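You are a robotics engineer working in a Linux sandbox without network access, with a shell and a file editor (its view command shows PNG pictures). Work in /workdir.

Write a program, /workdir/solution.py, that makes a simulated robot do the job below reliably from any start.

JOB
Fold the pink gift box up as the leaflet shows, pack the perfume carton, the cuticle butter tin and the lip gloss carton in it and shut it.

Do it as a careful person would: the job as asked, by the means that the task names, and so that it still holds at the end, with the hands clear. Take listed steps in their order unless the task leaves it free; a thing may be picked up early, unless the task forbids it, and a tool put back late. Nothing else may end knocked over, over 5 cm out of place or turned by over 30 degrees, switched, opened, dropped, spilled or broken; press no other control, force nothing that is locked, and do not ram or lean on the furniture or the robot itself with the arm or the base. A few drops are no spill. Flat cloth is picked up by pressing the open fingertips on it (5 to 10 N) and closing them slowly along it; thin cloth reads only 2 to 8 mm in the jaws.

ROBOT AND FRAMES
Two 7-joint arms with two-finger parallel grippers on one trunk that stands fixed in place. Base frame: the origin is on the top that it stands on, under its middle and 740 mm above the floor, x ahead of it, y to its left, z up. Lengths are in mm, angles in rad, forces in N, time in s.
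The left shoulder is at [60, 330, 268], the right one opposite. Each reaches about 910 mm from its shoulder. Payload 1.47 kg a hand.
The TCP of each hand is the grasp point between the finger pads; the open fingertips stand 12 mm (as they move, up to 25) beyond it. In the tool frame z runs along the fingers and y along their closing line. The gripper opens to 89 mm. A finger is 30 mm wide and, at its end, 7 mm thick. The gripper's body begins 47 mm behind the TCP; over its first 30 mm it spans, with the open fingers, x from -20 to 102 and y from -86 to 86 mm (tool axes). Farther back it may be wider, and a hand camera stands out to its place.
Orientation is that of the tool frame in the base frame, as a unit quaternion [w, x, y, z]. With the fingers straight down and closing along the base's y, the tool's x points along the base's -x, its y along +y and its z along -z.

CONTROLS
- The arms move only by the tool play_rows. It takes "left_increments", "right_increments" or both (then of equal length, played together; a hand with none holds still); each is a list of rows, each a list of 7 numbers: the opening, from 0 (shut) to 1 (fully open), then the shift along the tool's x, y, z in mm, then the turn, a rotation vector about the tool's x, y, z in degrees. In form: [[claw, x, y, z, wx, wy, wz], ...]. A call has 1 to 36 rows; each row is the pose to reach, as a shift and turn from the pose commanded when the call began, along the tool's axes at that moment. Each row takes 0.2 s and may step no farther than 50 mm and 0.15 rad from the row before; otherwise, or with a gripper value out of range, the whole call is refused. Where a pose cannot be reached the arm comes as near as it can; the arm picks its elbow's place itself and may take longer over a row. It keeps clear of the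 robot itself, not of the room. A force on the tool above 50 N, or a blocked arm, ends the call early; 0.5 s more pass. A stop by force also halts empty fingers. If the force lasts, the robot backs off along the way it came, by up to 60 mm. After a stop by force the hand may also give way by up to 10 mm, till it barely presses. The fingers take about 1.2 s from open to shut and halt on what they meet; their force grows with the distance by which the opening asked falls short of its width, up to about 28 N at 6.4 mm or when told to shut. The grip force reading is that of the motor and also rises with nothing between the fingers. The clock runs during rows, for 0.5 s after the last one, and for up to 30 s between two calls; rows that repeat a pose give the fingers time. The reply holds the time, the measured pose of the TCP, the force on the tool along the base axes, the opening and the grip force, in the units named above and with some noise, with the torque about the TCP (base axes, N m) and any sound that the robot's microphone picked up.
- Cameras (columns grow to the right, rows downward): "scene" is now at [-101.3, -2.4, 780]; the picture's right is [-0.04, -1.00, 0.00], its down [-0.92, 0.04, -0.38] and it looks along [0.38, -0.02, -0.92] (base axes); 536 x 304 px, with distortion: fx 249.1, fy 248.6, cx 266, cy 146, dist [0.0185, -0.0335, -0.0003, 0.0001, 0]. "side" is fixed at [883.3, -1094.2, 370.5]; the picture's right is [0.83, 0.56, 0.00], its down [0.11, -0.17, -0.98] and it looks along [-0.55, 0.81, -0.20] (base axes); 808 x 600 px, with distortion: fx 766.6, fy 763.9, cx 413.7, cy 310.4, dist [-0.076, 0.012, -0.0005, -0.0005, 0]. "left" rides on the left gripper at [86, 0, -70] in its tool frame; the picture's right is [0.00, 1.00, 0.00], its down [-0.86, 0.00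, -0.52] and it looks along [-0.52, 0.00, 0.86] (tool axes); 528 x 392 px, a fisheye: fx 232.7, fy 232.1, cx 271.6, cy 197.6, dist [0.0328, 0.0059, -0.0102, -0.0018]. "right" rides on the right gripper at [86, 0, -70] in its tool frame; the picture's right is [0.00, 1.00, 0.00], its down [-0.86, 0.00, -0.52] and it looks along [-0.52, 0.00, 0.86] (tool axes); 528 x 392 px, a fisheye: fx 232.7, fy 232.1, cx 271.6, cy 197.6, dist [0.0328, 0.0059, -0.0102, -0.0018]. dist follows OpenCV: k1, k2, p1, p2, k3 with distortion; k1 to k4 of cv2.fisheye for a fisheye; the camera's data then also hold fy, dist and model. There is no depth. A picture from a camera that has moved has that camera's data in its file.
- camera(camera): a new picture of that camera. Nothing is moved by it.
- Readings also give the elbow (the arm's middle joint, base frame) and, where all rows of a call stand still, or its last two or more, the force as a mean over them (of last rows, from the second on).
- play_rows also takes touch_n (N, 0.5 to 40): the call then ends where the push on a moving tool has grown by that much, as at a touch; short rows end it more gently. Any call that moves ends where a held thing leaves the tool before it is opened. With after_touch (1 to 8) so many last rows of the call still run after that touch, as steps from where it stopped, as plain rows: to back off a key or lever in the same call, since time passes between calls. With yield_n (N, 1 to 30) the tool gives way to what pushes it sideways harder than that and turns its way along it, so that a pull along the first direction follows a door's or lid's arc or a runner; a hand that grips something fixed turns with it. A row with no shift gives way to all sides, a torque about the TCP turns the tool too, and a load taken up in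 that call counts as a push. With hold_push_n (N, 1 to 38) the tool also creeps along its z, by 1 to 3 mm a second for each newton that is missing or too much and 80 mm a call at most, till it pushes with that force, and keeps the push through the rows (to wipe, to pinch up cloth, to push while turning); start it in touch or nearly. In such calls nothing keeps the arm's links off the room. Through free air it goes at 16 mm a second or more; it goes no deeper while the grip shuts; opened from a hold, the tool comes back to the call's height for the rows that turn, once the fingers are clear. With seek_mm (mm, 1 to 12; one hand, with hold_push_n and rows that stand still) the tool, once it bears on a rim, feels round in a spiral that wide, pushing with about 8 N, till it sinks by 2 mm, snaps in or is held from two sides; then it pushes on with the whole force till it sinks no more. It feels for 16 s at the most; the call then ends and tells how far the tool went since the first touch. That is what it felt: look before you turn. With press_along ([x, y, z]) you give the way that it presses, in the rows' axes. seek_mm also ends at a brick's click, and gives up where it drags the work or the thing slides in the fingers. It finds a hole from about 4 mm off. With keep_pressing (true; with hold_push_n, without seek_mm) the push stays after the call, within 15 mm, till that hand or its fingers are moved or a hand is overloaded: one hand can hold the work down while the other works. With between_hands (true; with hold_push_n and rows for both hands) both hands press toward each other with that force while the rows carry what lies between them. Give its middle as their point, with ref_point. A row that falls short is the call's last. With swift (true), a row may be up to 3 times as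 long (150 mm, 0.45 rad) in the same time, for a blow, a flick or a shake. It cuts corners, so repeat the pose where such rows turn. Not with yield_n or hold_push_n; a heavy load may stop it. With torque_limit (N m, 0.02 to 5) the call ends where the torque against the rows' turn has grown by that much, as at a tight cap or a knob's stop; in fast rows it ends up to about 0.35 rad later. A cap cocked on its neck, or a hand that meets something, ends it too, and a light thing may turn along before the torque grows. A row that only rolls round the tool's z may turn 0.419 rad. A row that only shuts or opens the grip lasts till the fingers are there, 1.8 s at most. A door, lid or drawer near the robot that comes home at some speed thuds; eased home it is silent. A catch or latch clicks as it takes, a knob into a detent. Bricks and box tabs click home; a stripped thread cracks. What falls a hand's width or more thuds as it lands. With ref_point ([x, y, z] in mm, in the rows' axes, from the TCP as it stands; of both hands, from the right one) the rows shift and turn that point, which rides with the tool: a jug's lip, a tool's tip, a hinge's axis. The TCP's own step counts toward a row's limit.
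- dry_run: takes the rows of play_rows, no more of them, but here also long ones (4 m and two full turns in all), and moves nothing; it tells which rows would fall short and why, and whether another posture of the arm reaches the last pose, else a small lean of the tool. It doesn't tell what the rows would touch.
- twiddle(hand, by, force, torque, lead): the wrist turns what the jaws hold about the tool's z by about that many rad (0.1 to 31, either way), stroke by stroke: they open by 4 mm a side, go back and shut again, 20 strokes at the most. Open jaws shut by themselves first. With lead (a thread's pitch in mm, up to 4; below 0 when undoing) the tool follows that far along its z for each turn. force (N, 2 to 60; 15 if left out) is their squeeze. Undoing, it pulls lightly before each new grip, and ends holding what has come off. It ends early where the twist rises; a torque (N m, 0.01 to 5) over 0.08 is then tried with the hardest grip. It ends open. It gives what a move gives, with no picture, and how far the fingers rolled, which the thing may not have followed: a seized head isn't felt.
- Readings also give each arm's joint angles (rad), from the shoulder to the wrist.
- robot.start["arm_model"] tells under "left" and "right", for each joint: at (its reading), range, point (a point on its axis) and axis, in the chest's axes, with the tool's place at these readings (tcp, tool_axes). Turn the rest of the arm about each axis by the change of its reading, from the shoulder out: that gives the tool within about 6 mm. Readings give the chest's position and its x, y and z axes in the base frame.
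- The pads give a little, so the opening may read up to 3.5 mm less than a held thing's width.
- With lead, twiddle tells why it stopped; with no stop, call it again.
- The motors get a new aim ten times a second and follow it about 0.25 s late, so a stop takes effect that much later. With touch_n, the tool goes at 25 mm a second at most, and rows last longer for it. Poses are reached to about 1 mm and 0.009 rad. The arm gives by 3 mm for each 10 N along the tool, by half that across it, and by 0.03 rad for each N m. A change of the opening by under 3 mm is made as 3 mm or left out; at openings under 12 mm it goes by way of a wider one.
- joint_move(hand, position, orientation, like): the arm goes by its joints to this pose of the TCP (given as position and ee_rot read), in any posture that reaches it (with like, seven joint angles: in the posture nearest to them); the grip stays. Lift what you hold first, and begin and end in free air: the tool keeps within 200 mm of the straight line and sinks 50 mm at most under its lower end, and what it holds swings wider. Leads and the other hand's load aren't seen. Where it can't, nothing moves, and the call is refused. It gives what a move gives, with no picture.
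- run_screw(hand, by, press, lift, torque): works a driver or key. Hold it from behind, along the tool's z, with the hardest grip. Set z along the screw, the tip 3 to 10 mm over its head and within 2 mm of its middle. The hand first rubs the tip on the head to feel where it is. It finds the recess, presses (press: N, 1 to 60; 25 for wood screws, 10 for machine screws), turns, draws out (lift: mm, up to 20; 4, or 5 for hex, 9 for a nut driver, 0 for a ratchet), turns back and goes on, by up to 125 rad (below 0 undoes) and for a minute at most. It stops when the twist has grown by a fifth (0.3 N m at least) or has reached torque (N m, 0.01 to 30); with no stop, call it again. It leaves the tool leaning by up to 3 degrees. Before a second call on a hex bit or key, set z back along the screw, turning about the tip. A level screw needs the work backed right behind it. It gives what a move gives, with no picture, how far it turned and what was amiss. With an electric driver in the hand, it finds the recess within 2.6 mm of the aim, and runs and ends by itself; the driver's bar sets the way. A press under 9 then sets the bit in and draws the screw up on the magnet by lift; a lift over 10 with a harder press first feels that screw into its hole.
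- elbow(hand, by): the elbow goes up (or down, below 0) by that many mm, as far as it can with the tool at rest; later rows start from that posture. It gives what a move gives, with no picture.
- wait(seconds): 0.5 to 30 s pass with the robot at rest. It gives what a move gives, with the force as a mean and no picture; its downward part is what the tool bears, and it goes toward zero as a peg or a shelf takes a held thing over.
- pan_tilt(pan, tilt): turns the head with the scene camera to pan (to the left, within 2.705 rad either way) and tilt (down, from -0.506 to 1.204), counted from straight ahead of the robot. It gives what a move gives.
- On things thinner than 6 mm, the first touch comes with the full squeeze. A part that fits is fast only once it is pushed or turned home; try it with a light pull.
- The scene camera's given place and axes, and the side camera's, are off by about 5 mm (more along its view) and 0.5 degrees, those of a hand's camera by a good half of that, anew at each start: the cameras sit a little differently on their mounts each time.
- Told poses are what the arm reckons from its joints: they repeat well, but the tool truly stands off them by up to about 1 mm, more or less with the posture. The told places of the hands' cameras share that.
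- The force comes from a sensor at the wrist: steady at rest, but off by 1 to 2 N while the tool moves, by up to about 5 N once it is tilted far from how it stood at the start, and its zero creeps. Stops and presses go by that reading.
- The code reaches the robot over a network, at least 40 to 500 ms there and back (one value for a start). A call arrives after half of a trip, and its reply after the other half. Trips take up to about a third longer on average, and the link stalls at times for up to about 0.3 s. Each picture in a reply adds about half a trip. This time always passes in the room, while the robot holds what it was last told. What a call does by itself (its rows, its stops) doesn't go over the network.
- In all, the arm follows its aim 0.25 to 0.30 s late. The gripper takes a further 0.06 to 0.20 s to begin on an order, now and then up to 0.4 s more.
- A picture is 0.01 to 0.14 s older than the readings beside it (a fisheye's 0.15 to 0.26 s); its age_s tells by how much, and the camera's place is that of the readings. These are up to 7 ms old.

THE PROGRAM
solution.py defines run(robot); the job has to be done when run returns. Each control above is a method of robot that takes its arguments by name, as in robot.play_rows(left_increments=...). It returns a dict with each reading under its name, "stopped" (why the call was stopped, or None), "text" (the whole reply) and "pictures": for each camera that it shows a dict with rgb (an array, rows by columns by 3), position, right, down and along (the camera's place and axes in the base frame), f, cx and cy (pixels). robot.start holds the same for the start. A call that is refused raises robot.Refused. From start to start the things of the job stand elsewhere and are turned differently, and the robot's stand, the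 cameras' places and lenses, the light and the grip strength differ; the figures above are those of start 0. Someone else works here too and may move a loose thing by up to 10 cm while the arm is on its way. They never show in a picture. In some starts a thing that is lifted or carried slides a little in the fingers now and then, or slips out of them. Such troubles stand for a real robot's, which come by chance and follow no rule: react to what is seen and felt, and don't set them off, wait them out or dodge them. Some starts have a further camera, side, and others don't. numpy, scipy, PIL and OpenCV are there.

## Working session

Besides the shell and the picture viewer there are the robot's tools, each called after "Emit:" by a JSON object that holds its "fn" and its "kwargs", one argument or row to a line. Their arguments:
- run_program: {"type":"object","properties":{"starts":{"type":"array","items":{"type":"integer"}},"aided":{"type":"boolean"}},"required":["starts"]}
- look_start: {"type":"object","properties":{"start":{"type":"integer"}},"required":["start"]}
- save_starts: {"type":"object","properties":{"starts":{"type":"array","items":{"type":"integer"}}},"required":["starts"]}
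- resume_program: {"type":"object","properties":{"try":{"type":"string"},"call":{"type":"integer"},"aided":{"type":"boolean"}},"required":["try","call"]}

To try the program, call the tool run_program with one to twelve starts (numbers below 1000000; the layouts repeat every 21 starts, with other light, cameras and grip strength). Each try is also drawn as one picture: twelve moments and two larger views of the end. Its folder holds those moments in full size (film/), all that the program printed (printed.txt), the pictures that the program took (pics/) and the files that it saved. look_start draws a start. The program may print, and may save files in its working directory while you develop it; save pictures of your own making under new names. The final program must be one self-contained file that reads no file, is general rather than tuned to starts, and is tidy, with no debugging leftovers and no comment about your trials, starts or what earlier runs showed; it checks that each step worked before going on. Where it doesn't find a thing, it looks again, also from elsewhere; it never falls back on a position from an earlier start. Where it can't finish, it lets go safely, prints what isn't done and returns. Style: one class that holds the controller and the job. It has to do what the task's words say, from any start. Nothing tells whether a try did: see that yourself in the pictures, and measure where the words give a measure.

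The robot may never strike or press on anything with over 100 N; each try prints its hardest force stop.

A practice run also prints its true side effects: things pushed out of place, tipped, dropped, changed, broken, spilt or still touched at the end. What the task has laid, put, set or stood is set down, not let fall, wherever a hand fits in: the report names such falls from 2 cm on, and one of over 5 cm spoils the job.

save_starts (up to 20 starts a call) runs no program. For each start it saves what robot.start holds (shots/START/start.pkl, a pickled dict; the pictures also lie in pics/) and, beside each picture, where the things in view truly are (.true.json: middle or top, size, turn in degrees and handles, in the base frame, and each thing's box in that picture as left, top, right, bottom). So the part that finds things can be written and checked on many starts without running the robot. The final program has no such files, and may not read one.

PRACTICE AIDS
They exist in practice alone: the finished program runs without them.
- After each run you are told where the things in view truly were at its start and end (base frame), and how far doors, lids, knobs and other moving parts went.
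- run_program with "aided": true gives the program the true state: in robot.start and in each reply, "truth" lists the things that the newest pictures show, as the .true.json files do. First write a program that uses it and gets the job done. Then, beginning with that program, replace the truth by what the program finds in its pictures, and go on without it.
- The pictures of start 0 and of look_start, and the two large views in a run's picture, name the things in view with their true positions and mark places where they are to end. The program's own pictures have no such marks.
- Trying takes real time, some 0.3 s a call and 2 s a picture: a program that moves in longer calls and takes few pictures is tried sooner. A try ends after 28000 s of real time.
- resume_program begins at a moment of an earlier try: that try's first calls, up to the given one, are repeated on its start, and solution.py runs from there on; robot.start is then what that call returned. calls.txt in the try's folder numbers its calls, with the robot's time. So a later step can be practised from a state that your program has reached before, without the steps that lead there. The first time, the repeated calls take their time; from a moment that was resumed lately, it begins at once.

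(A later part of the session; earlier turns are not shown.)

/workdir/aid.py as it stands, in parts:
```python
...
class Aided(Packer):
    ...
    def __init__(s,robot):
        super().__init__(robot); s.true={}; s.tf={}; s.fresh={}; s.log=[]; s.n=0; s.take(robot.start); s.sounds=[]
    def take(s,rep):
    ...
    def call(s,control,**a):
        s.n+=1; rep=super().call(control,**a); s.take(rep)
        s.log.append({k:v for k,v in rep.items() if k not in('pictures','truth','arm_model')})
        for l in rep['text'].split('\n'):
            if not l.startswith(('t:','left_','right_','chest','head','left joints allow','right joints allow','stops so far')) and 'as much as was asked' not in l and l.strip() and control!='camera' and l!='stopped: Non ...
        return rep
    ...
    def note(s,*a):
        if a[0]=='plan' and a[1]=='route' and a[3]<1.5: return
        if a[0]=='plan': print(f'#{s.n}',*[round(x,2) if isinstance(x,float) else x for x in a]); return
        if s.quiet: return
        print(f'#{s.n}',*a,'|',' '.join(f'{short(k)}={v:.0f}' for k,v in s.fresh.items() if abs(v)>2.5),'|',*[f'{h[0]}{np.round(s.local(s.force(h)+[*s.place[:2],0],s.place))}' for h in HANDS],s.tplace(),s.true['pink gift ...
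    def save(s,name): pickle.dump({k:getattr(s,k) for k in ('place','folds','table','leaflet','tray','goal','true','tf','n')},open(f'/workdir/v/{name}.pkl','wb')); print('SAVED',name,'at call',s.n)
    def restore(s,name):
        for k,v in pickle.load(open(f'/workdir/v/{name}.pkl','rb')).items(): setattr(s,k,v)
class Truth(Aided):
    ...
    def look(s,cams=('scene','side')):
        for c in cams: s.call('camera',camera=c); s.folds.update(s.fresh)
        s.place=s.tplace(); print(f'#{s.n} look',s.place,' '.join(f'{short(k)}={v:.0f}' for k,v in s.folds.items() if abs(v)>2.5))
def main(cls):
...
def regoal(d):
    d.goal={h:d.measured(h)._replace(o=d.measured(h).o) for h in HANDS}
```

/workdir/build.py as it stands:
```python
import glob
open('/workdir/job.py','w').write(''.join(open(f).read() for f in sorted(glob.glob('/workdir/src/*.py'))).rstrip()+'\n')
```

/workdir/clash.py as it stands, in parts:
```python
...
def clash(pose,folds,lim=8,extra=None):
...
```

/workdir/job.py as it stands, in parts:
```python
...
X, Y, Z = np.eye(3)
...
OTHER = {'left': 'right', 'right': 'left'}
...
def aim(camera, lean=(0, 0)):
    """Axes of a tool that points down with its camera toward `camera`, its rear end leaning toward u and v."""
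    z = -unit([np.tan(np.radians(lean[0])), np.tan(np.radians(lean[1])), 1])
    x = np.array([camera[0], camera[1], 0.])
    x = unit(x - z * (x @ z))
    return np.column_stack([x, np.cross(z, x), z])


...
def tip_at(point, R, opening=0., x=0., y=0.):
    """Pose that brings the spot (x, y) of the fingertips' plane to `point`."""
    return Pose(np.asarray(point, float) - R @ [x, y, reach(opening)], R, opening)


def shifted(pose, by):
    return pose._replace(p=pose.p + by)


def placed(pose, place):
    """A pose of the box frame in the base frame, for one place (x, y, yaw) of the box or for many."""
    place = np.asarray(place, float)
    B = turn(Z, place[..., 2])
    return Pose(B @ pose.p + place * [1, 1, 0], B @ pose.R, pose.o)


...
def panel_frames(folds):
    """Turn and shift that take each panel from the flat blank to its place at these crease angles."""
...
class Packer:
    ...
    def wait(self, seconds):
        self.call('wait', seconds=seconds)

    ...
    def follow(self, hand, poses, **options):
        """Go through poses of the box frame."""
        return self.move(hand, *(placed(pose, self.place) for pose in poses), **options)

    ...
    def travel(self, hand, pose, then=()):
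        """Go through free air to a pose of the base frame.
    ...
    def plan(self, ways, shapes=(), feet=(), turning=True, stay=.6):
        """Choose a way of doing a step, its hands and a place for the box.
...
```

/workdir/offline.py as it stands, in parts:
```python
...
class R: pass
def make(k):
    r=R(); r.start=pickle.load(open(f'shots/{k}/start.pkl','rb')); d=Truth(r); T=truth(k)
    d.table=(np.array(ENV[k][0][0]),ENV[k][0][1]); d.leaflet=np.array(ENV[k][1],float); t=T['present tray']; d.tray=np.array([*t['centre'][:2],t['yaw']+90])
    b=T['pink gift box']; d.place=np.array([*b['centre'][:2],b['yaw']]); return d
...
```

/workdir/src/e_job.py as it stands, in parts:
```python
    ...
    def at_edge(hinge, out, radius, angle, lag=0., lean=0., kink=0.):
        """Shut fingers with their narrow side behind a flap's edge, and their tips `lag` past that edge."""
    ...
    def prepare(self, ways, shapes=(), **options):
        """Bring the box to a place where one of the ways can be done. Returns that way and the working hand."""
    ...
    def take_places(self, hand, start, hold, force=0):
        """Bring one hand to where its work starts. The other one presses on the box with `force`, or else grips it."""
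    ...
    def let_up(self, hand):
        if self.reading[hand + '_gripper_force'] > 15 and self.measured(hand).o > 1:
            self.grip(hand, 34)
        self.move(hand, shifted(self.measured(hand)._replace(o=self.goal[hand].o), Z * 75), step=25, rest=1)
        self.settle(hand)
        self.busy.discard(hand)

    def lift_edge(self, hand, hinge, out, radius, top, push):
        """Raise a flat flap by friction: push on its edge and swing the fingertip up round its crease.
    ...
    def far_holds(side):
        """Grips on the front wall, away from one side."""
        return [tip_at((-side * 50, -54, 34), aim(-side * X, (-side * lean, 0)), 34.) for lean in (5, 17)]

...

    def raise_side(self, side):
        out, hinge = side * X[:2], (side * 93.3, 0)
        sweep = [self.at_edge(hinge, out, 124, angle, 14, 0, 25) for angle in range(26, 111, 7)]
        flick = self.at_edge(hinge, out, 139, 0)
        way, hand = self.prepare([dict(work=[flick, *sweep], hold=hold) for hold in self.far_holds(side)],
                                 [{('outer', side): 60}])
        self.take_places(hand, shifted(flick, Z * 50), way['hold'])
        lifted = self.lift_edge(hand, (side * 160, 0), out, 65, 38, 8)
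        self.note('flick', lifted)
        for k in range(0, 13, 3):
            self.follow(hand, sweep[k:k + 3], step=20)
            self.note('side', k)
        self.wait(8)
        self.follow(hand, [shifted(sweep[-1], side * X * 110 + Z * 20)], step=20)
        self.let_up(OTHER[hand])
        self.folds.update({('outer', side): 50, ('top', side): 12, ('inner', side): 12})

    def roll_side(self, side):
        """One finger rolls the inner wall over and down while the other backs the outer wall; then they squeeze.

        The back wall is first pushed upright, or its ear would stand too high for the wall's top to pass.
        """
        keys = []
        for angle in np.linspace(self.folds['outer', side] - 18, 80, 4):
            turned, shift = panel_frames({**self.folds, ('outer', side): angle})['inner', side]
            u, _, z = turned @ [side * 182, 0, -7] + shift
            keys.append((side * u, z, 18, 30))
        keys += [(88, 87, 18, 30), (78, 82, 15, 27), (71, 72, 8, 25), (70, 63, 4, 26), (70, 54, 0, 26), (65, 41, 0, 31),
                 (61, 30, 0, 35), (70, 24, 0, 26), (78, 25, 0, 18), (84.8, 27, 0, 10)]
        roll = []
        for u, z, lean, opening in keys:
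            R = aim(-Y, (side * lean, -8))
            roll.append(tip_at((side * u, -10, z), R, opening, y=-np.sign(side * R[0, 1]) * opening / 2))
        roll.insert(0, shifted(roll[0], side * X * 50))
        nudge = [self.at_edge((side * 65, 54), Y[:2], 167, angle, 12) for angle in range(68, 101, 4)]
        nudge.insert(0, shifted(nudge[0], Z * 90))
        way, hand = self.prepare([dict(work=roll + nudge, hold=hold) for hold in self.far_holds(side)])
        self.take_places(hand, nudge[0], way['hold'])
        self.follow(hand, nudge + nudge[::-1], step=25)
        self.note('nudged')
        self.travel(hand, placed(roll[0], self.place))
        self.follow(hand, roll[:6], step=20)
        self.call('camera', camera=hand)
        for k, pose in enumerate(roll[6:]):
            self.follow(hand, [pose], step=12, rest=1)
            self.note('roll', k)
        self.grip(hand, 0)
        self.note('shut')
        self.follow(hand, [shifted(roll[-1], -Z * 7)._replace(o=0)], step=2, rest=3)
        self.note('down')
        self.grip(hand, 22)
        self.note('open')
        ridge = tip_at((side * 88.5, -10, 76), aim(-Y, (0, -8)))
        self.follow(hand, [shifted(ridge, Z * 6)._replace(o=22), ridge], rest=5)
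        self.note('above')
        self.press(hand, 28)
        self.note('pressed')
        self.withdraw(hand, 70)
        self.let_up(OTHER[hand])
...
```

Emit:
{"fn": "resume_program", "kwargs": {
  "try": "042_start9",
  "call": 188,
  "aided": true
}}

```text
start 9: the program ran to its end; ended at 792 s after 146 calls; force stops 0; side effects: gift front is still touched; picture: runs/049_start9/film.png
truly, at the start (base frame, mm): pink gift box middle [184.0, -114.0, 2.0], turned 56.0 degrees; perfume carton middle [505.0, 158.0, 13.0], turned -65.0 degrees; pink gift box inside top [181.0, -111.0, 3.0], turned 56.0 degrees; cuticle butter tin middle [432.0, 125.0, 13.0], turned -65.0 degrees; lip gloss carton middle [569.0, 187.0, 13.0], turned -65.0 degrees; pink gift box right front ear middle [318.0, -66.0, 2.0], turned to -0.0 degrees (shut 90.0, open 0.0); present tray middle [496.0, 154.0, 5.0], turned -65.0 degrees; pink gift box front wall middle [255.0, -161.0, 2.0], turned to 0.0 degrees (shut 90.0, open 0.0); pink gift box right outer wall middle [254.0, -10.0, 2.0], turned to -0.0 degrees (shut 90.0, open 0.0); pink gift box right wall top middle [273.0, 19.0, 2.0], turned to 0.0 degrees (shut 90.0, open 0.0); pink gift box right inner wall middle [292.0, 48.0, 2.0], turned to 0.0 degrees (shut 90.0, open 0.0); pink gift box left front ear middle [191.0, -255.0, 2.0], turned to -0.0 degrees (shut 90.0, open 0.0); pink gift box right back ear middle [178.0, 28.0, 2.0], turned to 0.0 degrees (shut 90.0, open 0.0); pink gift box back wall middle [113.0, -66.0, 2.0], turned to -0.0 degrees (shut 90.0, open 0.0); pink gift box left outer wall middle [115.0, -218.0, 2.0], turned to -0.0 degrees (shut 90.0, open 0.0)
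truly, at the end (base frame, mm): pink gift box middle [285.0, 49.0, 2.0], turned 90.0 degrees; perfume carton middle [505.0, 158.0, 13.0], turned -65.0 degrees; pink gift box inside top [281.0, 49.0, 3.0], turned 90.0 degrees; cuticle butter tin middle [432.0, 125.0, 13.0], turned -65.0 degrees; lip gloss carton middle [569.0, 187.0, 13.0], turned -65.0 degrees; pink gift box right front ear middle [315.0, 139.0, 32.0], turned to 89.5 degrees (shut 90.0, open 0.0); pink gift box left front ear middle [316.0, -46.0, 32.0], turned to 78.2 degrees (shut 90.0, open 0.0); pink gift box front wall middle [339.0, 49.0, 33.0], turned to 90.3 degrees (shut 90.0, open 0.0); pink gift box right wall top middle [285.0, 139.0, 64.0], turned to 93.9 degrees (shut 90.0, open 0.0); pink gift box right inner wall middle [285.0, 135.0, 33.0], turned to 85.4 degrees (shut 90.0, open 0.0); pink gift box left back ear middle [255.0, -43.0, 32.0], turned to 86.1 degrees (shut 90.0, open 0.0); pink gift box right outer wall middle [285.0, 143.0, 33.0], turned to 89.6 degrees (shut 90.0, open 0.0); pink gift box left lid wing middle [235.0, -56.0, 117.0], turned to 0.1 degrees (shut 90.0, open 0.0); pink gift box left outer wall middle [286.0, -76.0, 5.0], turned to 5.4 degrees (shut 90.0, open 0.0); pink gift box left wall top middle [286.0, -111.0, 8.0], turned to 8.1 degrees (shut 90.0, open 0.0); pink gift box lid middle [234.0, 49.0, 117.0], turned to 3.4 degrees (shut 90.0, open 0.0)
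truly, parts that move: pink gift box right front ear turns from 90 (shut) to 0 (open) degrees: -0 at the start, -0 to 90 on the way, 89.5 at the end; pink gift box front wall turns from 90 (shut) to 0 (open) degrees: 0 at the start, 0 to 90.5 on the way, 90.3 at the end; pink gift box right outer wall turns from 90 (shut) to 0 (open) degrees: -0 at the start, -0 to 90.4 on the way, 89.6 at the end; pink gift box right wall top turns from 90 (shut) to 0 (open) degrees: 0 at the start, 0 to 94.9 on the way, 93.9 at the end; pink gift box right inner wall turns from 90 (shut) to 0 (open) degrees: 0 at the start, 0 to 110.2 on the way, 85.4 at the end; pink gift box left front ear turns from 90 (shut) to 0 (open) degrees: -0 at the start, -6.6 to 135.5 on the way, 78.2 at the end; pink gift box right back ear turns from 90 (shut) to 0 (open) degrees: 0 at the start, 0 to 90.1 on the way, 89.5 at the end; pink gift box back wall turns from 90 (shut) to 0 (open) degrees: -0 at the start, -0 to 91.2 on the way, 91 at the end
-=80 be-=86 lid=7 tuck=24 | l[5. 1. 1.] r[-7. -0.  4.] [282.  52.  89.] 1
#287 side 12 | fe+=90 front=90 t+=94 i+=85 o+=90 be+=90 fe-=80 be-=86 lid=7 tuck=38 | l[13.  4.  8.] r[-14.  -1.   9.] [279.  54.  87.] 3
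#293 look [284.  49.  90.] front=90 back=89 lid=6 tuck=24 fe+=90 be+=90 o+=90 t+=94 i+=85 fe-=80 be-=86 o-=50 t-=12 i-=11
SAVED s9h at call 293
#293 plan 0.01 right [284.  49.  90.] None
#302 nudged | fe+=90 front=90 t+=94 i+=85 o+=90 be+=90 back=91 lid=7 tuck=24 fe-=80 | l[-1. -0. -0.] r[-1. -0. -1.] [285.  49.  90.] 0
#308 roll 0 | fe+=90 front=90 t+=94 i+=85 o+=90 fe-=80 be-=86 o-=5 t-=8 lid=7 | l[-1.  1. -0.] r[ 0.  0. -0.] [285.  49.  90.] 0
#309 roll 1 | fe+=90 front=90 t+=94 i+=85 fe-=80 o+=90 be-=86 o-=5 lid=7 t-=8 | l[-1.  0. -0.] r[-0.  0. -0.] [285.  49.  90.] 0
#310 roll 2 | fe+=90 fe-=80 front=90 t+=94 i+=85 o+=90 be-=86 o-=5 lid=7 t-=8 | l[ 2.  0. -0.] r[-3. -0.  1.] [284.  50.  90.] 0
#311 roll 3 | fe+=90 fe-=80 front=90 t+=94 i+=85 be-=86 o+=90 o-=5 t-=8 lid=9 | l[7. 1. 1.] r[-8. -1.  4.] [283.  52.  89.] 0
#312 roll 4 | fe-=80 fe+=90 be-=86 front=90 t+=94 i+=85 o+=90 o-=5 t-=8 i-=11 | l[8. 2. 1.] r[-10.  -1.   5.] [282.  53.  88.] 1
#313 roll 5 | fe-=80 fe+=90 be-=86 front=90 t+=94 i+=85 o-=5 o+=90 t-=8 i-=11 | l[8. 2. 2.] r[-11.  -1.   6.] [282.  53.  88.] 0
#314 roll 6 | fe-=86 be-=86 fe+=90 o-=5 front=90 t+=94 i+=85 o+=90 t-=8 back=91 | l[-1.  1. -0.] r[-0. -0. -0.] [285.  49.  90.] 0
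#315 roll 7 | fe-=85 be-=86 fe+=90 o-=5 front=90 t+=94 i+=85 o+=90 t-=8 i-=11 | l[-1.  0.  0.] r[-1. -0. -0.] [285.  49.  90.] 0
#316 roll 8 | fe-=86 be-=86 fe+=90 o-=5 front=90 t+=94 i+=85 o+=90 t-=8 i-=11 | l[-1.  0. -0.] r[-0. -0. -0.] [285.  49.  90.] 0
#317 shut | fe-=90 be-=90 fe+=90 o-=5 front=90 t+=94 i+=85 o+=90 t-=8 i-=11 | l[-1.  0. -0.] r[ 0.  0. -0.] [285.  49.  90.] 0
#318 down | fe-=91 be-=91 fe+=90 o-=5 front=90 t+=94 i+=85 o+=90 t-=8 i-=11 | l[ 1.  1. -0.] r[-4.  4. 18.] [285.  49.  90.] 0
#319 open | fe-=81 be-=86 fe+=90 o-=5 front=90 t+=94 i+=85 o+=90 t-=8 i-=11 | l[-1.  0. -0.] r[-0. -0. -0.] [285.  49.  90.] 0
#320 above | fe+=90 front=90 t+=94 i+=85 o+=90 fe-=80 be-=86 o-=5 lid=3 t-=8 | l[-1.  1. -0.] r[-1. -0. -0.] [285.  49.  90.] 0
BLOCKED 321 the right hand found nothing to touch [[-1.44, 0.2, 2.0, 2.79, 0.22, 0.28, 1.93], [0.72, 0.01, 0.12, 2.48, 0.15, 0.75, 0.73]]
         ~^^^    d.roll_side(-1); d.look(); d.save('s9i')  File "/workdir/job.py", line 805, in roll_side    ~~~~~~~~~~^^^^^^^^^^    self.touch(hand, -Z * 18)
```

```bash
cd /workdir; sed 's/fe+=90 //; s/t+=94 //; s/i+=85 //; s/be+=90 //' runs/049_start9/printed.txt | cut -c1-190 | head -52
```

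```text
#176 look [285. -51.  75.] front=85 back=76 lid=6 tuck=24 fe+=81 be+=79 o+=44 t+=20 i+=9 fe-=-7 be-=-8
#176 plan 0.02 left [285. -51.  75.] None
#183 nudged | front=90 fe-=-7 back=86 tuck=24 be-=-8 lid=7 fe+=85 | l[-1.  0. -0.] r[ 0. -0.  0.] [284. -51.  75.] 0
#188 roll 0 | t+=37 i+=14 front=90 fe-=-7 o+=90 lid=6 back=82 | l[1. 1. 1.] r[-2.  0. -0.] [283. -52.  75.] 0
#189 roll 1 | t+=61 i+=18 front=90 fe-=-7 o+=90 lid=6 back=82 | l[1. 1. 3.] r[-2. -0. -0.] [284. -52.  75.] 0
#190 roll 2 | t+=74 i+=24 o+=90 front=90 fe-=-7 lid=6 back=82 | l[-0.  1.  5.] r[-1.  0.  0.] [284. -52.  75.] 0
#191 roll 3 | t+=81 i+=49 o+=90 front=90 fe-=-7 lid=6 back=83 | l[2. 2. 7.] r[-1. -1.  0.] [284. -52.  75.] 0
#192 roll 4 | t+=85 i+=54 o+=90 front=90 fe-=-7 back=83 lid=6 | l[-1. -0.  2.] r[ 1.  0. -0.] [284. -51.  75.] 0
#193 roll 5 | t+=88 i+=57 o+=90 front=90 fe-=-7 back=83 lid=6 | l[-1.  0.  1.] r[1. 0. 0.] [284. -51.  75.] 0
#194 roll 6 | i+=70 t+=90 o+=90 front=90 fe-=-7 back=84 | l[-2. -0.  1.] r[ 1. -0.  0.] [284. -51.  75.] 0
#195 roll 7 | i+=77 t+=88 o+=89 fe+=89 be+=89 front=90 fe-=-7 back=84 | l[-3. -0. -0.] r[ 3.  1. -0.] [284. -50.  75.] 0
#196 roll 8 | i+=100 t+=73 o+=89 be+=89 front=90 fe-=-6 back=84 | l[-3.  1. -0.] r[3. 0. 0.] [285. -50.  75.] 0
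#197 shut | i+=110 t+=70 o+=90 front=90 fe-=-6 back=84 | l[-0. -0. -2.] r[-0.  1.  1.] [284. -51.  75.] 0
#198 down | i+=110 t+=70 o+=90 front=90 fe-=-6 back=84 | l[ 3.  6. 14.] r[-2. -2.  0.] [284. -52.  75.] 0
#199 open | i+=107 t+=72 o+=90 front=90 fe-=-6 back=84 | l[-0.  0. -0.] r[0. 0. 0.] [284. -51.  75.] 0
#200 above | t+=72 front=90 fe-=-6 i+=107 o+=90 lid=6 back=84 | l[-0.  0. -0.] r[-0. -0.  0.] [284. -51.  75.] 0
   ! 202 heard: click, click
#202 pressed | t+=95 i+=86 o+=90 front=90 fe-=-6 lid=6 back=87 | l[-3.  3. 31.] r[2. 1. 0.] [284. -51.  75.] 0
#207 look [284. -52.  75.] front=90 back=76 lid=5 tuck=24 o+=90 fe-=-6 be-=-8
SAVED s9g at call 207
#207 plan 0.75 right [285. -50. 105.] None
#218 look [285. -50. 105.] front=90 back=88 lid=5 tuck=24 o+=90 fe-=-6 be-=-8
#218 plan 0.0 right [285. -50. 105.] None
#227 ear 1 | be-=17 front=90 o+=90 | l[ 1. -1.  2.] r[-0.  1. -0.] [285. -50. 105.] 0
#228 ear 5 | be-=70 front=90 o+=90 fe-=-6 | l[ 2.  1. -0.] r[-1. -0. -1.] [283. -49. 104.] 0
#229 ear 9 | be-=145 front=90 o+=90 fe-=-6 | l[ 0.  1. -0.] r[ 0. -1.  0.] [283. -50. 104.] 0
#236 look [284. -50. 105.] front=90 back=88 lid=5 tuck=24 o+=90 fe-=-6 be-=86
#236 plan 0.0 right [284. -50. 105.] None
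#245 ear 1 | fe-=17 front=90 o+=90 be-=86 | l[-1.  2. -0.] r[ 0. -1.  0.] [282. -49. 104.] 0
#246 ear 5 | fe-=81 front=90 be-=86 o+=90 | l[1. 1. 0.] r[-1. -1. -0.] [283. -50. 104.] 0
#247 ear 9 | fe-=135 be-=86 front=90 o+=90 | l[ 0. -0.  0.] r[-0.  1. -0.] [284. -50. 105.] 0
#254 look [283. -50. 105.] front=90 back=88 lid=5 tuck=24 o+=90 fe-=80 be-=86
#254 plan 0.94 right [285.  50.  90.] None
#267 look [284.  49.  90.] front=90 back=89 lid=5 tuck=24 o+=90 fe-=80 be-=86
#267 plan 0.11 right [284.  49.  90.] None
#282 flick True | i-=21 front=90 o+=90 t-=17 back=89 | l[7. 0. 2.] r[-8.  1.  3.] [283.  52.  89.] 0
#283 side 0 | i-=31 front=90 o+=90 t-=23 o-=8 back=89 | l[ 2. -0.  0.] r[-3.  0.  1.] [283.  50.  90.] 0
#284 side 3 | i-=34 front=89 o+=90 t-=30 o-=26 fe-=81 | l[ 1. -1.  1.] r[-2.  1. -0.] [283.  50.  90.] 0
#285 side 6 | front=90 o+=90 fe-=80 be-=86 back=89 i-=11 | l[-1.  0.  0.] r[-0. -0. -0.] [283.  49.  90.] 0
#286 side 9 | front=90 o+=90 fe-=80 be-=86 lid=7 tuck=24 | l[5. 1. 1.] r[-7. -0.  4.] [282.  52.  89.] 1
#287 side 12 | front=90 o+=90 fe-=80 be-=86 lid=7 tuck=38 | l[13.  4.  8.] r[-14.  -1.   9.] [279.  54.  87.] 3
#293 look [284.  49.  90.] front=90 back=89 lid=6 tuck=24 o+=90 fe-=80 be-=86 o-=50 t-=12 i-=11
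SAVED s9h at call 293
#293 plan 0.01 right [284.  49.  90.] None
#302 nudged | front=90 o+=90 back=91 lid=7 tuck=24 fe-=80 | l[-1. -0. -0.] r[-1. -0. -1.] [285.  49.  90.] 0
#308 roll 0 | front=90 o+=90 fe-=80 be-=86 o-=5 t-=8 lid=7 | l[-1.  1. -0.] r[ 0.  0. -0.] [285.  49.  90.] 0
#309 roll 1 | front=90 fe-=80 o+=90 be-=86 o-=5 lid=7 t-=8 | l[-1.  0. -0.] r[-0.  0. -0.] [285.  49.  90.] 0
#310 roll 2 | fe-=80 front=90 o+=90 be-=86 o-=5 lid=7 t-=8 | l[ 2.  0. -0.] r[-3. -0.  1.] [284.  50.  90.] 0
#311 roll 3 | fe-=80 front=90 be-=86 o+=90 o-=5 t-=8 lid=9 | l[7. 1. 1.] r[-8. -1.  4.] [283.  52.  89.] 0
#312 roll 4 | fe-=80 be-=86 front=90 o+=90 o-=5 t-=8 i-=11 | l[8. 2. 1.] r[-10.  -1.   5.] [282.  53.  88.] 1
#313 roll 5 | fe-=80 be-=86 front=90 o-=5 o+=90 t-=8 i-=11 | l[8. 2. 2.] r[-11.  -1.   6.] [282.  53.  88.] 0
#314 roll 6 | fe-=86 be-=86 o-=5 front=90 o+=90 t-=8 back=91 | l[-1.  1. -0.] r[-0. -0. -0.] [285.  49.  90.] 0
```

```bash
cd /workdir
python - <<'E'
s=open('src/e_job.py').read()
a=s.index("    def raise_side"); b=s.index("    def roll_side")
s=s[:a]+'''    def raise_side(self, side):
        """Lift a side flap off the table by its edge, get behind it and stand it up."""
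        out = side * X[:2]
        flick = self.at_edge((side * 93.3, -12), out, 139, 0)
        sweep = [tip_at((side * u, v, z), aim(out, out * lean), x=-15) for u, v, z, lean in (
            (242, -12, 45, 0), (242, -12, 5, 0), (220, -12, 5, 0), (215, -12, 14, 0), (206, -12, 38, 0), (192, -14, 60, 0),
            (174, -16, 78, 4), (150, -18, 80, 9), (130, -20, 83, 13), (108, -20, 87, 16))]
        way, hand = self.prepare([dict(work=[flick, *sweep], hold=hold) for hold in self.far_holds(side)],
                                 [{('outer', side): 60}])
        self.take_places(hand, shifted(flick, Z * 50), way['hold'])
        lifted = self.lift_edge(hand, (side * 160, -12), out, 65, 38, 8)
        self.note('flick', lifted)
        self.wait(3)
        self.follow(hand, sweep[:2], step=20)
        self.call('camera', camera=hand)
        self.note('clear')
        for k in range(2, 10, 2):
            self.follow(hand, sweep[k:k + 2], step=20)
            self.note('side', k)
        self.wait(6)
        self.follow(hand, [shifted(sweep[-1], side * X * 110 + Z * 20)], step=20)
        self.let_up(OTHER[hand])
        self.folds.update({('outer', side): 36, ('top', side): 20, ('inner', side): 12})

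    def tip_lid_back(self):
        """Bend the lid back, so that it leaves room over the box."""
        ways = []
        for side in (1, -1):
            sweep = [self.at_edge((side * 55, 54), -Y[:2], 154, angle, 16) for angle in range(58, 123, 8)]
            sweep = [shifted(pose, Z * 63) for pose in sweep]
            ways += [dict(work=[shifted(sweep[0], Z * 60), *sweep], hold=hold) for hold in self.far_holds(side)]
        way, hand = self.prepare(ways, [{'lid': -40}])
        self.take_places(hand, way['work'][0], way['hold'])
        self.follow(hand, way['work'][1:], step=25)
        self.note('lid')
        self.wait(6)
        self.follow(hand, way['work'][::-1], step=30)
        self.let_up(OTHER[hand])
        self.folds.update(lid=-16)

'''+s[b:]
s=s.replace("""        for angle in np.linspace(self.folds['outer', side] - 18, 80, 4):
            turned, shift = panel_frames({**self.folds, ('outer', side): angle})['inner', side]
            u, _, z = turned @ [side * 182, 0, -7] + shift
""","""        for angle, spot in zip(np.linspace(self.folds['outer', side] - 15, 80, 4), (205, 200, 190, 182)):
            turned, shift = panel_frames({**self.folds, ('outer', side): angle})['inner', side]
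            u, _, z = turned @ [side * spot, 0, -7] + shift
""")
s=s.replace("""        way, hand = self.prepare([dict(work=roll + nudge, hold=hold) for hold in self.far_holds(side)])
        self.take_places(hand, nudge[0], way['hold'])
        self.follow(hand, nudge + nudge[::-1], step=25)
        self.note('nudged')
        self.travel(hand, placed(roll[0], self.place))
""","""        if self.folds['outer', -side] > 85:
            nudge = []
        way, hand = self.prepare([dict(work=roll + nudge, hold=hold) for hold in self.far_holds(side)])
        self.take_places(hand, (nudge + roll)[0], way['hold'])
        if nudge:
            self.follow(hand, nudge + nudge[::-1], step=25)
            self.travel(hand, placed(roll[0], self.place))
""")
s=s.replace("""        self.follow(hand, [shifted(roll[-1], -Z * 7)._replace(o=0)], step=2, rest=3)
        self.note('down')
""","")
open('src/e_job.py','w').write(s)
E
python build.py
cat > solution.py <<'E'
import sys; sys.path.insert(0,'/workdir')
from aid import *
@main(Truth)
def run(d):
    d.restore('s9g'); regoal(d); d.n=267; d.folds.update({('front ear',-1):80,('back ear',-1):86,'back':88}); d.look()
    d.tip_lid_back(); d.look()
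    d.raise_side(-1); d.look(); d.save('s9h')
    d.roll_side(-1); d.look(); d.save('s9i')
E
python - <<'E'
s=open('/workdir/aid.py').read()
s=s.replace("for k,v in s.fresh.items() if abs(v)>2.5),'|'","for k,v in s.fresh.items() if abs(v-s.shown.get(k,0))>1.5),'|'").replace("s.true['pink gift box']['tilt'])\n","s.true['pink gift box']['tilt']); s.shown.update(s.fresh)\n").replace("s.sounds=[]","s.sounds=[]; s.shown={}")
open('/workdir/aid.py','w').write(s)
E
sed -n 265,269p runs/049_start9/calls.txt
```

```text
265 639.3 s play_rows
266 639.4 s camera
267 639.7 s camera
268 648.3 s play_rows
269 649.4 s play_rows
```

Emit:
{"fn": "resume_program", "kwargs": {
  "try": "049_start9",
  "call": 267,
  "aided": true
}}

```text
start 9: the program ran to its end; ended at 809 s after 79 calls; force stops 0; side effects: none; picture: runs/050_start9/film.png
truly, at the start (base frame, mm): pink gift box middle [184.0, -114.0, 2.0], turned 56.0 degrees; perfume carton middle [505.0, 158.0, 13.0], turned -65.0 degrees; pink gift box inside top [181.0, -111.0, 3.0], turned 56.0 degrees; cuticle butter tin middle [432.0, 125.0, 13.0], turned -65.0 degrees; lip gloss carton middle [569.0, 187.0, 13.0], turned -65.0 degrees; pink gift box right front ear middle [318.0, -66.0, 2.0], turned to -0.0 degrees (shut 90.0, open 0.0); present tray middle [496.0, 154.0, 5.0], turned -65.0 degrees; pink gift box front wall middle [255.0, -161.0, 2.0], turned to 0.0 degrees (shut 90.0, open 0.0); pink gift box right outer wall middle [254.0, -10.0, 2.0], turned to -0.0 degrees (shut 90.0, open 0.0); pink gift box right wall top middle [273.0, 19.0, 2.0], turned to 0.0 degrees (shut 90.0, open 0.0); pink gift box right inner wall middle [292.0, 48.0, 2.0], turned to 0.0 degrees (shut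 90.0, open 0.0); pink gift box left front ear middle [191.0, -255.0, 2.0], turned to -0.0 degrees (shut 90.0, open 0.0); pink gift box right back ear middle [178.0, 28.0, 2.0], turned to 0.0 degrees (shut 90.0, open 0.0); pink gift box back wall middle [113.0, -66.0, 2.0], turned to -0.0 degrees (shut 90.0, open 0.0); pink gift box left outer wall middle [115.0, -218.0, 2.0], turned to -0.0 degrees (shut 90.0, open 0.0)
truly, at the end (base frame, mm): pink gift box middle [258.0, 125.0, 2.0], turned 105.0 degrees; perfume carton middle [505.0, 158.0, 13.0], turned -65.0 degrees; pink gift box inside top [254.0, 124.0, 3.0], turned 105.0 degrees; cuticle butter tin middle [432.0, 125.0, 13.0], turned -65.0 degrees; lip gloss carton middle [569.0, 187.0, 13.0], turned -65.0 degrees; pink gift box left lid wing middle [224.0, 7.0, 116.0], turned to 0.1 degrees (shut 90.0, open 0.0); pink gift box left front ear middle [316.0, 36.0, 32.0], turned to 64.4 degrees (shut 90.0, open 0.0); pink gift box right wall top middle [235.0, 212.0, 64.0], turned to 93.8 degrees (shut 90.0, open 0.0); pink gift box left back ear middle [254.0, 24.0, 31.0], turned to 75.0 degrees (shut 90.0, open 0.0); pink gift box right front ear middle [264.0, 220.0, 32.0], turned to 89.5 degrees (shut 90.0, open 0.0); pink gift box front wall middle [311.0, 139.0, 33.0], turned to 89.6 degrees (shut 90.0, open 0.0); pink gift box right inner wall middle [236.0, 208.0, 33.0], turned to 85.6 degrees (shut 90.0, open 0.0); pink gift box right outer wall middle [234.0, 215.0, 33.0], turned to 89.6 degrees (shut 90.0, open 0.0); pink gift box left outer wall middle [291.0, 4.0, 4.0], turned to 3.6 degrees (shut 90.0, open 0.0); pink gift box lid middle [197.0, 108.0, 116.0], turned to -12.1 degrees (shut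 90.0, open 0.0); pink gift box left inner wall middle [306.0, -55.0, 28.0], turned to 38.4 degrees (shut 90.0, open 0.0)
truly, parts that move: pink gift box right front ear turns from 90 (shut) to 0 (open) degrees: -0 at the start, -0 to 90 on the way, 89.5 at the end; pink gift box front wall turns from 90 (shut) to 0 (open) degrees: 0 at the start, 0 to 90.2 on the way, 89.6 at the end; pink gift box right outer wall turns from 90 (shut) to 0 (open) degrees: -0 at the start, -0 to 90.4 on the way, 89.6 at the end; pink gift box right wall top turns from 90 (shut) to 0 (open) degrees: 0 at the start, 0 to 94.9 on the way, 93.8 at the end; pink gift box right inner wall turns from 90 (shut) to 0 (open) degrees: 0 at the start, 0 to 110.2 on the way, 85.6 at the end; pink gift box left front ear turns from 90 (shut) to 0 (open) degrees: -0 at the start, -6.6 to 135.5 on the way, 64.4 at the end; pink gift box right back ear turns from 90 (shut) to 0 (open) degrees: 0 at the start, 0 to 90.1 on the way, 89.5 at the end; pink gift box back wall turns from 90 (shut) to 0 (open) degrees: -0 at the start, -0 to 90.9 on the way, 90.9 at the end
#269 look [283. -50. 105.] front=90 back=88 lid=5 tuck=24 fe+=90 be+=90 o+=90 t+=94 i+=85 fe-=80 be-=86
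#269 plan 0.01 right [283. -50. 105.] None
#276 lid | fe+=90 front=90 t+=94 tuck=15 i+=85 o+=90 be+=89 lid=-27 back=85 fe-=80 | l[-1.  2.  2.] r[ 1. -1.  0.] [281. -50. 104.] 0
#282 look [282. -50. 105.] front=90 back=88 lid=-13 tuck=18 fe+=90 be+=90 o+=90 t+=94 i+=85 fe-=80 be-=86
#282 plan 0.93 right [260. 125. 105.] None
#293 look [260. 125. 105.] front=90 back=88 lid=-12 tuck=18 fe+=90 be+=90 o+=90 t+=94 i+=85 fe-=80 be-=86
#293 plan 0.03 right [260. 125. 105.] None
#306 flick True | i-=23 t-=15 back=88 | l[ 7. -0.  2.] r[-9.  2.  4.] [258. 128. 105.] 0
#309 clear | i-=9 t-=-0 lid=-12 | l[-0.  0. -1.] r[-0.  0. -0.] [259. 125. 105.] 0
#310 side 2 | i-=14 t-=3 | l[ 6. -0.  2.] r[-9.  1.  1.] [259. 128. 105.] 0
#311 side 4 | i-=38 t-=15 o-=8 | l[ 2. -1. -0.] r[-3.  1.  1.] [260. 126. 105.] 0
#312 side 6 | i-=66 o-=18 be-=86 | l[ 1. -0. -0.] r[-1.  1.  0.] [259. 125. 105.] 0
#313 side 8 | i-=38 o-=4 t-=2 | l[-0.  1. -1.] r[ 0. -0. -1.] [259. 125. 105.] 0
#319 look [259. 125. 105.] front=90 back=88 lid=-12 tuck=18 fe+=90 be+=90 o+=90 t+=94 i+=85 fe-=80 be-=86 o-=36 i-=38
SAVED s9h at call 319
#319 plan 0.37 right [259. 125. 105.] None
#328 roll 0 |  | l[-0.  0. -0.] r[-0.  0.  0.] [258. 125. 105.] 0
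#329 roll 1 |  | l[-0.  0.  0.] r[-0.  0.  0.] [258. 125. 105.] 0
#330 roll 2 |  | l[-1.  0. -0.] r[-0. -0. -0.] [258. 125. 105.] 0
#331 roll 3 | fe-=82 | l[-0.  0.  0.] r[-1. -0. -0.] [258. 125. 105.] 0
#332 roll 4 | fe-=84 | l[-0.  1. -0.] r[-1. -0. -0.] [258. 125. 105.] 0
#333 roll 5 |  | l[-0.  1. -1.] r[-1. -0. -1.] [258. 125. 105.] 0
#334 roll 6 |  | l[-0.  0. -0.] r[-0.  0.  0.] [258. 125. 105.] 0
#335 roll 7 |  | l[-1.  0. -0.] r[-1.  0. -0.] [258. 125. 105.] 0
#336 roll 8 |  | l[-0.  1. -0.] r[-1. -0. -0.] [258. 125. 105.] 0
#337 shut | fe-=90 | l[-1.  1. -0.] r[-0.  0.  0.] [258. 125. 105.] 0
#338 open | fe-=80 | l[-1.  0. -0.] r[-1.  0. -0.] [258. 125. 105.] 0
#339 above |  | l[-1.  1.  0.] r[-0.  0. -0.] [258. 125. 105.] 0
#341 pressed | fe-=67 be-=84 | l[-2.  2. -0.] r[-1. -5. 26.] [258. 125. 105.] 0
#346 look [258. 125. 105.] front=90 back=88 lid=-12 tuck=18 fe+=90 be+=90 o+=90 t+=94 i+=86 fe-=64 be-=75 o-=4 t-=90 i-=38
SAVED s9i at call 346
```

```bash
cd /workdir; python - <<'E'
s=open('src/e_job.py').read()
a=s.index("            (242, -12, 45, 0), (242"); b=s.index("        way, hand = self.prepare([dict(work=[flick, *sweep], hold=hold)")
s=s[:a]+'''            (240, -12, 55, 0), (240, -12, 5, 0), (220, -12, 5, 0), (213, -12, 8, 0), (205, -12, 31, 0), (191, -14, 53, 0),
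            (173, -16, 68, 3), (157, -18, 73, 7), (140, -20, 75, 11), (108, -20, 81, 16))]
'''+s[b:]
s=s.replace("out, 65, 38, 8)","out, 65, 60, 8)")
s=s.replace("range(58, 123, 8)","range(58, 131, 8)")
open('src/e_job.py','w').write(s)
E
python build.py
cat > solution.py <<'E'
import sys; sys.path.insert(0,'/workdir')
from aid import *
@main(Truth)
def run(d):
    d.restore('s9g'); regoal(d); d.n=291; d.folds.update({('front ear',-1):80,('back ear',-1):86,'back':88,'lid':-12,'tuck':18}); d.look()
    d.raise_side(-1); d.look(); d.save('s9h')
    d.roll_side(-1); d.look(); d.save('s9i')
E
sed -n 289,294p runs/050_start9/calls.txt
```

```text
289 699.4 s play_rows
290 700.9 s play_rows
291 702.2 s play_rows
292 702.4 s camera
293 702.6 s camera
294 712.3 s play_rows
```

Emit:
{"fn": "resume_program", "kwargs": {
  "try": "050_start9",
  "call": 291,
  "aided": true
}}

```text
start 9: the program ran to its end; ended at 800 s after 48 calls; force stops 0; side effects: gift front is still touched; picture: runs/051_start9/film.png
truly, at the start (base frame, mm): pink gift box middle [184.0, -114.0, 2.0], turned 56.0 degrees; perfume carton middle [505.0, 158.0, 13.0], turned -65.0 degrees; pink gift box inside top [181.0, -111.0, 3.0], turned 56.0 degrees; cuticle butter tin middle [432.0, 125.0, 13.0], turned -65.0 degrees; lip gloss carton middle [569.0, 187.0, 13.0], turned -65.0 degrees; pink gift box right front ear middle [318.0, -66.0, 2.0], turned to -0.0 degrees (shut 90.0, open 0.0); present tray middle [496.0, 154.0, 5.0], turned -65.0 degrees; pink gift box front wall middle [255.0, -161.0, 2.0], turned to 0.0 degrees (shut 90.0, open 0.0); pink gift box right outer wall middle [254.0, -10.0, 2.0], turned to -0.0 degrees (shut 90.0, open 0.0); pink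 gift box right wall top middle [273.0, 19.0, 2.0], turned to 0.0 degrees (shut 90.0, open 0.0); pink gift box right inner wall middle [292.0, 48.0, 2.0], turned to 0.0 degrees (shut 90.0, open 0.0); pink gift box left front ear middle [191.0, -255.0, 2.0], turned to -0.0 degrees (shut 90.0, open 0.0); pink gift box right back ear middle [178.0, 28.0, 2.0], turned to 0.0 degrees (shut 90.0, open 0.0); pink gift box back wall middle [113.0, -66.0, 2.0], turned to -0.0 degrees (shut 90.0, open 0.0); pink gift box left outer wall middle [115.0, -218.0, 2.0], turned to -0.0 degrees (shut 90.0, open 0.0)
truly, at the end (base frame, mm): pink gift box middle [259.0, 125.0, 2.0], turned 105.0 degrees; perfume carton middle [505.0, 158.0, 13.0], turned -65.0 degrees; pink gift box inside top [255.0, 124.0, 3.0], turned 105.0 degrees; cuticle butter tin middle [432.0, 125.0, 13.0], turned -65.0 degrees; lip gloss carton middle [569.0, 187.0, 13.0], turned -65.0 degrees; pink gift box left front ear middle [312.0, 42.0, 32.0], turned to 79.8 degrees (shut 90.0, open 0.0); pink gift box front wall middle [311.0, 139.0, 33.0], turned to 89.9 degrees (shut 90.0, open 0.0); pink gift box left back ear middle [252.0, 29.0, 32.0], turned to 86.1 degrees (shut 90.0, open 0.0); pink gift box right wall top middle [236.0, 213.0, 64.0], turned to 94.1 degrees (shut 90.0, open 0.0); pink gift box right inner wall middle [237.0, 209.0, 33.0], turned to 85.3 degrees (shut 90.0, open 0.0); pink gift box right outer wall middle [235.0, 216.0, 33.0], turned to 89.6 degrees (shut 90.0, open 0.0); pink gift box left inner wall middle [298.0, -25.0, 44.0], turned to 88.2 degrees (shut 90.0, open 0.0); pink gift box left outer wall middle [290.0, 5.0, 7.0], turned to 9.9 degrees (shut 90.0, open 0.0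); pink gift box left lid wing middle [219.0, 6.0, 116.0], turned to 0.1 degrees (shut 90.0, open 0.0); pink gift box right back ear middle [206.0, 205.0, 32.0], turned to 89.5 degrees (shut 90.0, open 0.0); pink gift box left wall top middle [299.0, -28.0, 13.0], turned to 3.3 degrees (shut 90.0, open 0.0)
truly, parts that move: pink gift box right front ear turns from 90 (shut) to 0 (open) degrees: -0 at the start, -0 to -0 on the way, -0 at the end; pink gift box front wall turns from 90 (shut) to 0 (open) degrees: 0 at the start, 0 to 90.2 on the way, 89.9 at the end; pink gift box right outer wall turns from 90 (shut) to 0 (open) degrees: -0 at the start, -0 to 89.6 on the way, 89.6 at the end; pink gift box right wall top turns from 90 (shut) to 0 (open) degrees: 0 at the start, 0 to 94.3 on the way, 94.1 at the end; pink gift box right inner wall turns from 90 (shut) to 0 (open) degrees: 0 at the start, 0 to 85.3 on the way, 85.3 at the end; pink gift box left front ear turns from 90 (shut) to 0 (open) degrees: -0 at the start, -0 to 93.2 on the way, 79.8 at the end; pink gift box right back ear turns from 90 (shut) to 0 (open) degrees: 0 at the start, 0 to 89.5 on the way, 89.5 at the end; pink gift box back wall turns from 90 (shut) to 0 (open) degrees: -0 at the start, -0 to 89.2 on the way, 88.2 at the end
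#293 look [260. 125. 105.] front=90 back=88 lid=-12 tuck=18 fe+=90 be+=90 o+=90 t+=94 i+=85 fe-=80 be-=86
#293 plan 0.03 right [260. 125. 105.] None
#305 flick True | i-=50 front=90 t+=94 i+=85 o+=90 t-=14 be+=90 fe-=80 back=88 be-=86 | l[4. 0. 2.] r[-3.  0.  2.] [259. 127. 105.] 0
#308 clear | i-=25 t-=2 lid=-12 | l[ 0.  0. -0.] r[-1.  0. -0.] [260. 125. 105.] 0
#309 side 2 | i-=29 | l[ 4. -0.  1.] r[-7.  1.  3.] [260. 126. 105.] 0
#310 side 4 | i-=41 t-=10 o-=12 | l[ 0.  0. -0.] r[-1.  1. -1.] [260. 124. 106.] 0
#311 side 6 | i-=58 t-=15 o-=20 | l[ 1. -0. -0.] r[-2.  1. -0.] [260. 125. 106.] 0
#312 side 8 | i-=94 t-=11 o-=10 | l[-0.  1. -1.] r[-0. -0.  1.] [260. 125. 105.] 0
#318 look [260. 125. 105.] front=90 back=88 lid=-12 tuck=18 fe+=90 be+=90 o+=90 t+=94 i+=85 fe-=80 be-=86 o-=7 i-=45
SAVED s9h at call 318
#318 plan 0.36 right [260. 125. 105.] None
#327 roll 0 | i-=104 t-=13 o-=28 | l[2. 0. 1.] r[-2.  0. -0.] [259. 126. 105.] 0
#328 roll 1 | i-=112 o-=32 | l[1. 0. 1.] r[-2. -0.  0.] [259. 126. 105.] 0
#329 roll 2 | i-=114 fe-=85 be-=88 | l[ 2.  0. -0.] r[-4.  3. 10.] [258. 126. 105.] 0
#330 roll 3 | fe-=93 be-=95 o-=34 | l[ 2. -0. -0.] r[-7.  9. 23.] [258. 126. 105.] 0
#331 roll 4 | fe-=86 be-=86 i-=138 o-=22 | l[ 1.  1. -0.] r[-2. -1.  1.] [259. 125. 104.] 0
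#332 roll 5 | i-=150 o-=15 | l[ 0.  0. -0.] r[-1.  0.  1.] [259. 126. 105.] 0
#333 roll 6 | i-=155 | l[ 0.  0. -0.] r[-1. -0.  1.] [259. 125. 105.] 0
#334 roll 7 |  | l[ 0.  1. -0.] r[-1. -1.  0.] [259. 126. 104.] 0
#335 roll 8 | fe-=88 t-=10 | l[ 1.  0. -0.] r[-2.  0.  0.] [259. 126. 105.] 0
#336 shut | fe-=90 be-=90 o-=10 i-=88 t-=3 | l[ 2.  1. -0.] r[-3. -0. -0.] [259. 126. 105.] 0
#337 open | fe-=80 be-=86 | l[-0.  1. -0.] r[-0. -0. -1.] [259. 125. 105.] 0
#338 above |  | l[-0.  1. -0.] r[-0. -0.  0.] [259. 125. 105.] 0
BLOCKED 339 the right hand found nothing to touch [[-0.37, -0.56, 1.05, 2.91, 0.93, 0.69, 1.67], [1.2, 0.21, -0.23, 2.23, 0.2, 0.82, 0.56]]
         ~^^^    d.roll_side(-1); d.look(); d.save('s9i')  File "/workdir/job.py", line 828, in roll_side    ~~~~~~~~~~^^^^^^^^^^    self.touch(hand, -Z * 18)
```

```bash
cd /workdir
python - <<'E'
s=open('src/e_job.py').read()
a=s.index("    def raise_side"); b=s.index("    def tip_lid_back")
s=s[:a]+'''    def lift_side(self, side):
        """Bend the end of a side flap up, so that a finger can get under it."""
        out = side * X[:2]
        work = [self.at_edge((side * 160, -12), out, radius, angle) for radius, angle in ((72, 0), (65, 60))]
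        way, hand = self.prepare([dict(work=work, hold=hold) for hold in self.far_holds(side)])
        self.take_places(hand, shifted(work[0], Z * 50), way['hold'])
        lifted = self.lift_edge(hand, (side * 160, -12), out, 65, 60, 8)
        self.note('flick', lifted)
        self.wait(4)
        self.follow(hand, [shifted(work[1], side * X * 45), shifted(work[1], side * X * 45 + Z * 40)], step=25)
        self.let_up(OTHER[hand])
        self.folds.update({('outer', side): 2, ('top', side): 3, ('inner', side): 25})

'''+s[b:]
a=s.index("        keys = []\n        for angle, spot"); b=s.index("        keys += [(88, 87, 18, 30)")
s=s[:a]+'''        keys, outer, top, inner = [], *(self.folds[part, side] for part in ('outer', 'top', 'inner'))
        for angle in np.linspace(outer, 78, 7):
            curl = max(top + inner, 48)
            turned, shift = panel_frames({('outer', side): angle, ('top', side): top, ('inner', side): curl - top})['inner', side]
            u, _, z = turned @ [side * 181, 0, -6] + shift
            keys.append((side * u, z, np.clip(95 - angle - curl, 18, 44), 0 if z < 45 else 30))
        keys[:0] = [(keys[0][0] + out, max(keys[0][1] - 20, 8) + up, keys[0][2], keys[0][3]) for out, up in ((70, 40), (70, 0), (22, 0))]
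'''+s[b:]
s=s.replace("        roll.insert(0, shifted(roll[0], side * X * 50))\n","")
s=s.replace("""        self.follow(hand, roll[:6], step=20)
        self.call('camera', camera=hand)
        for k, pose in enumerate(roll[6:]):
""","""        self.follow(hand, roll[:2], step=20)
        self.call('camera', camera=hand)
        for k, pose in enumerate(roll[2:]):
""")
open('src/e_job.py','w').write(s)
E
python build.py
cat > t.py <<'E'
from clash import *
import offline
d=offline.make(9); d.restore('s9h'); d.folds.update({('outer', -1): 2, ('top', -1): 3, ('inner', -1): 25})
class Stop(Exception): pass
pr=d.prepare
def prep(ways,*a,**k): 
    global W; W=ways; print(d.plan(ways)[::3]); raise Stop
d.prepare=prep
try: d.roll_side(-1)
except Stop: pass
for p in W[0]['work'][:13]: print(p.p+p.R[:,2]*24.5,p.o, clash(p,d.folds,12))
E
python t.py
cat > solution.py <<'E'
import sys; sys.path.insert(0,'/workdir')
from aid import *
@main(Truth)
def run(d):
    d.restore('s9g'); regoal(d); d.n=291; d.folds.update({('front ear',-1):80,('back ear',-1):86,'back':88,'lid':-12,'tuck':18}); d.look()
    d.lift_side(-1); d.look(); d.save('s9h')
    d.roll_side(-1); d.look(); d.save('s9i')
E
```

```text
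(np.float64(0.22732161344549492), array([260., 125., 105.]))
[-250.4  -10.    48.1] 0 
[-250.4  -10.     8.1] 0 table=2
[-202.4  -10.     8.1] 0 i-:fin-=-6 table=2
[-180.4  -10.    13.1] 0 i-:fin+=-8 table=7
[-175.7  -10.    31.9] 0 i-:fin+=8
[-181.3  -10.1   44.6] 30 i-:tip+=6
[-169.2  -10.1   60. ] 30 
[-154.   -10.1   72. ] 30 
[-136.5  -10.1   80.3] 30 
[-117.6  -10.1   84.6] 30 
[-102.4  -10.1   82.8] 30 
[-91.2 -10.1  79.1] 27 
[-83.5 -10.1  70.9] 25 fe-:tip+=4
```

```bash
cd /workdir; sed -i 's/max(keys\[0\]\[1\] - 20, 8)/max(keys[0][1] - 20, 9)/' src/e_job.py; python build.py
```

```text
(no output)
```

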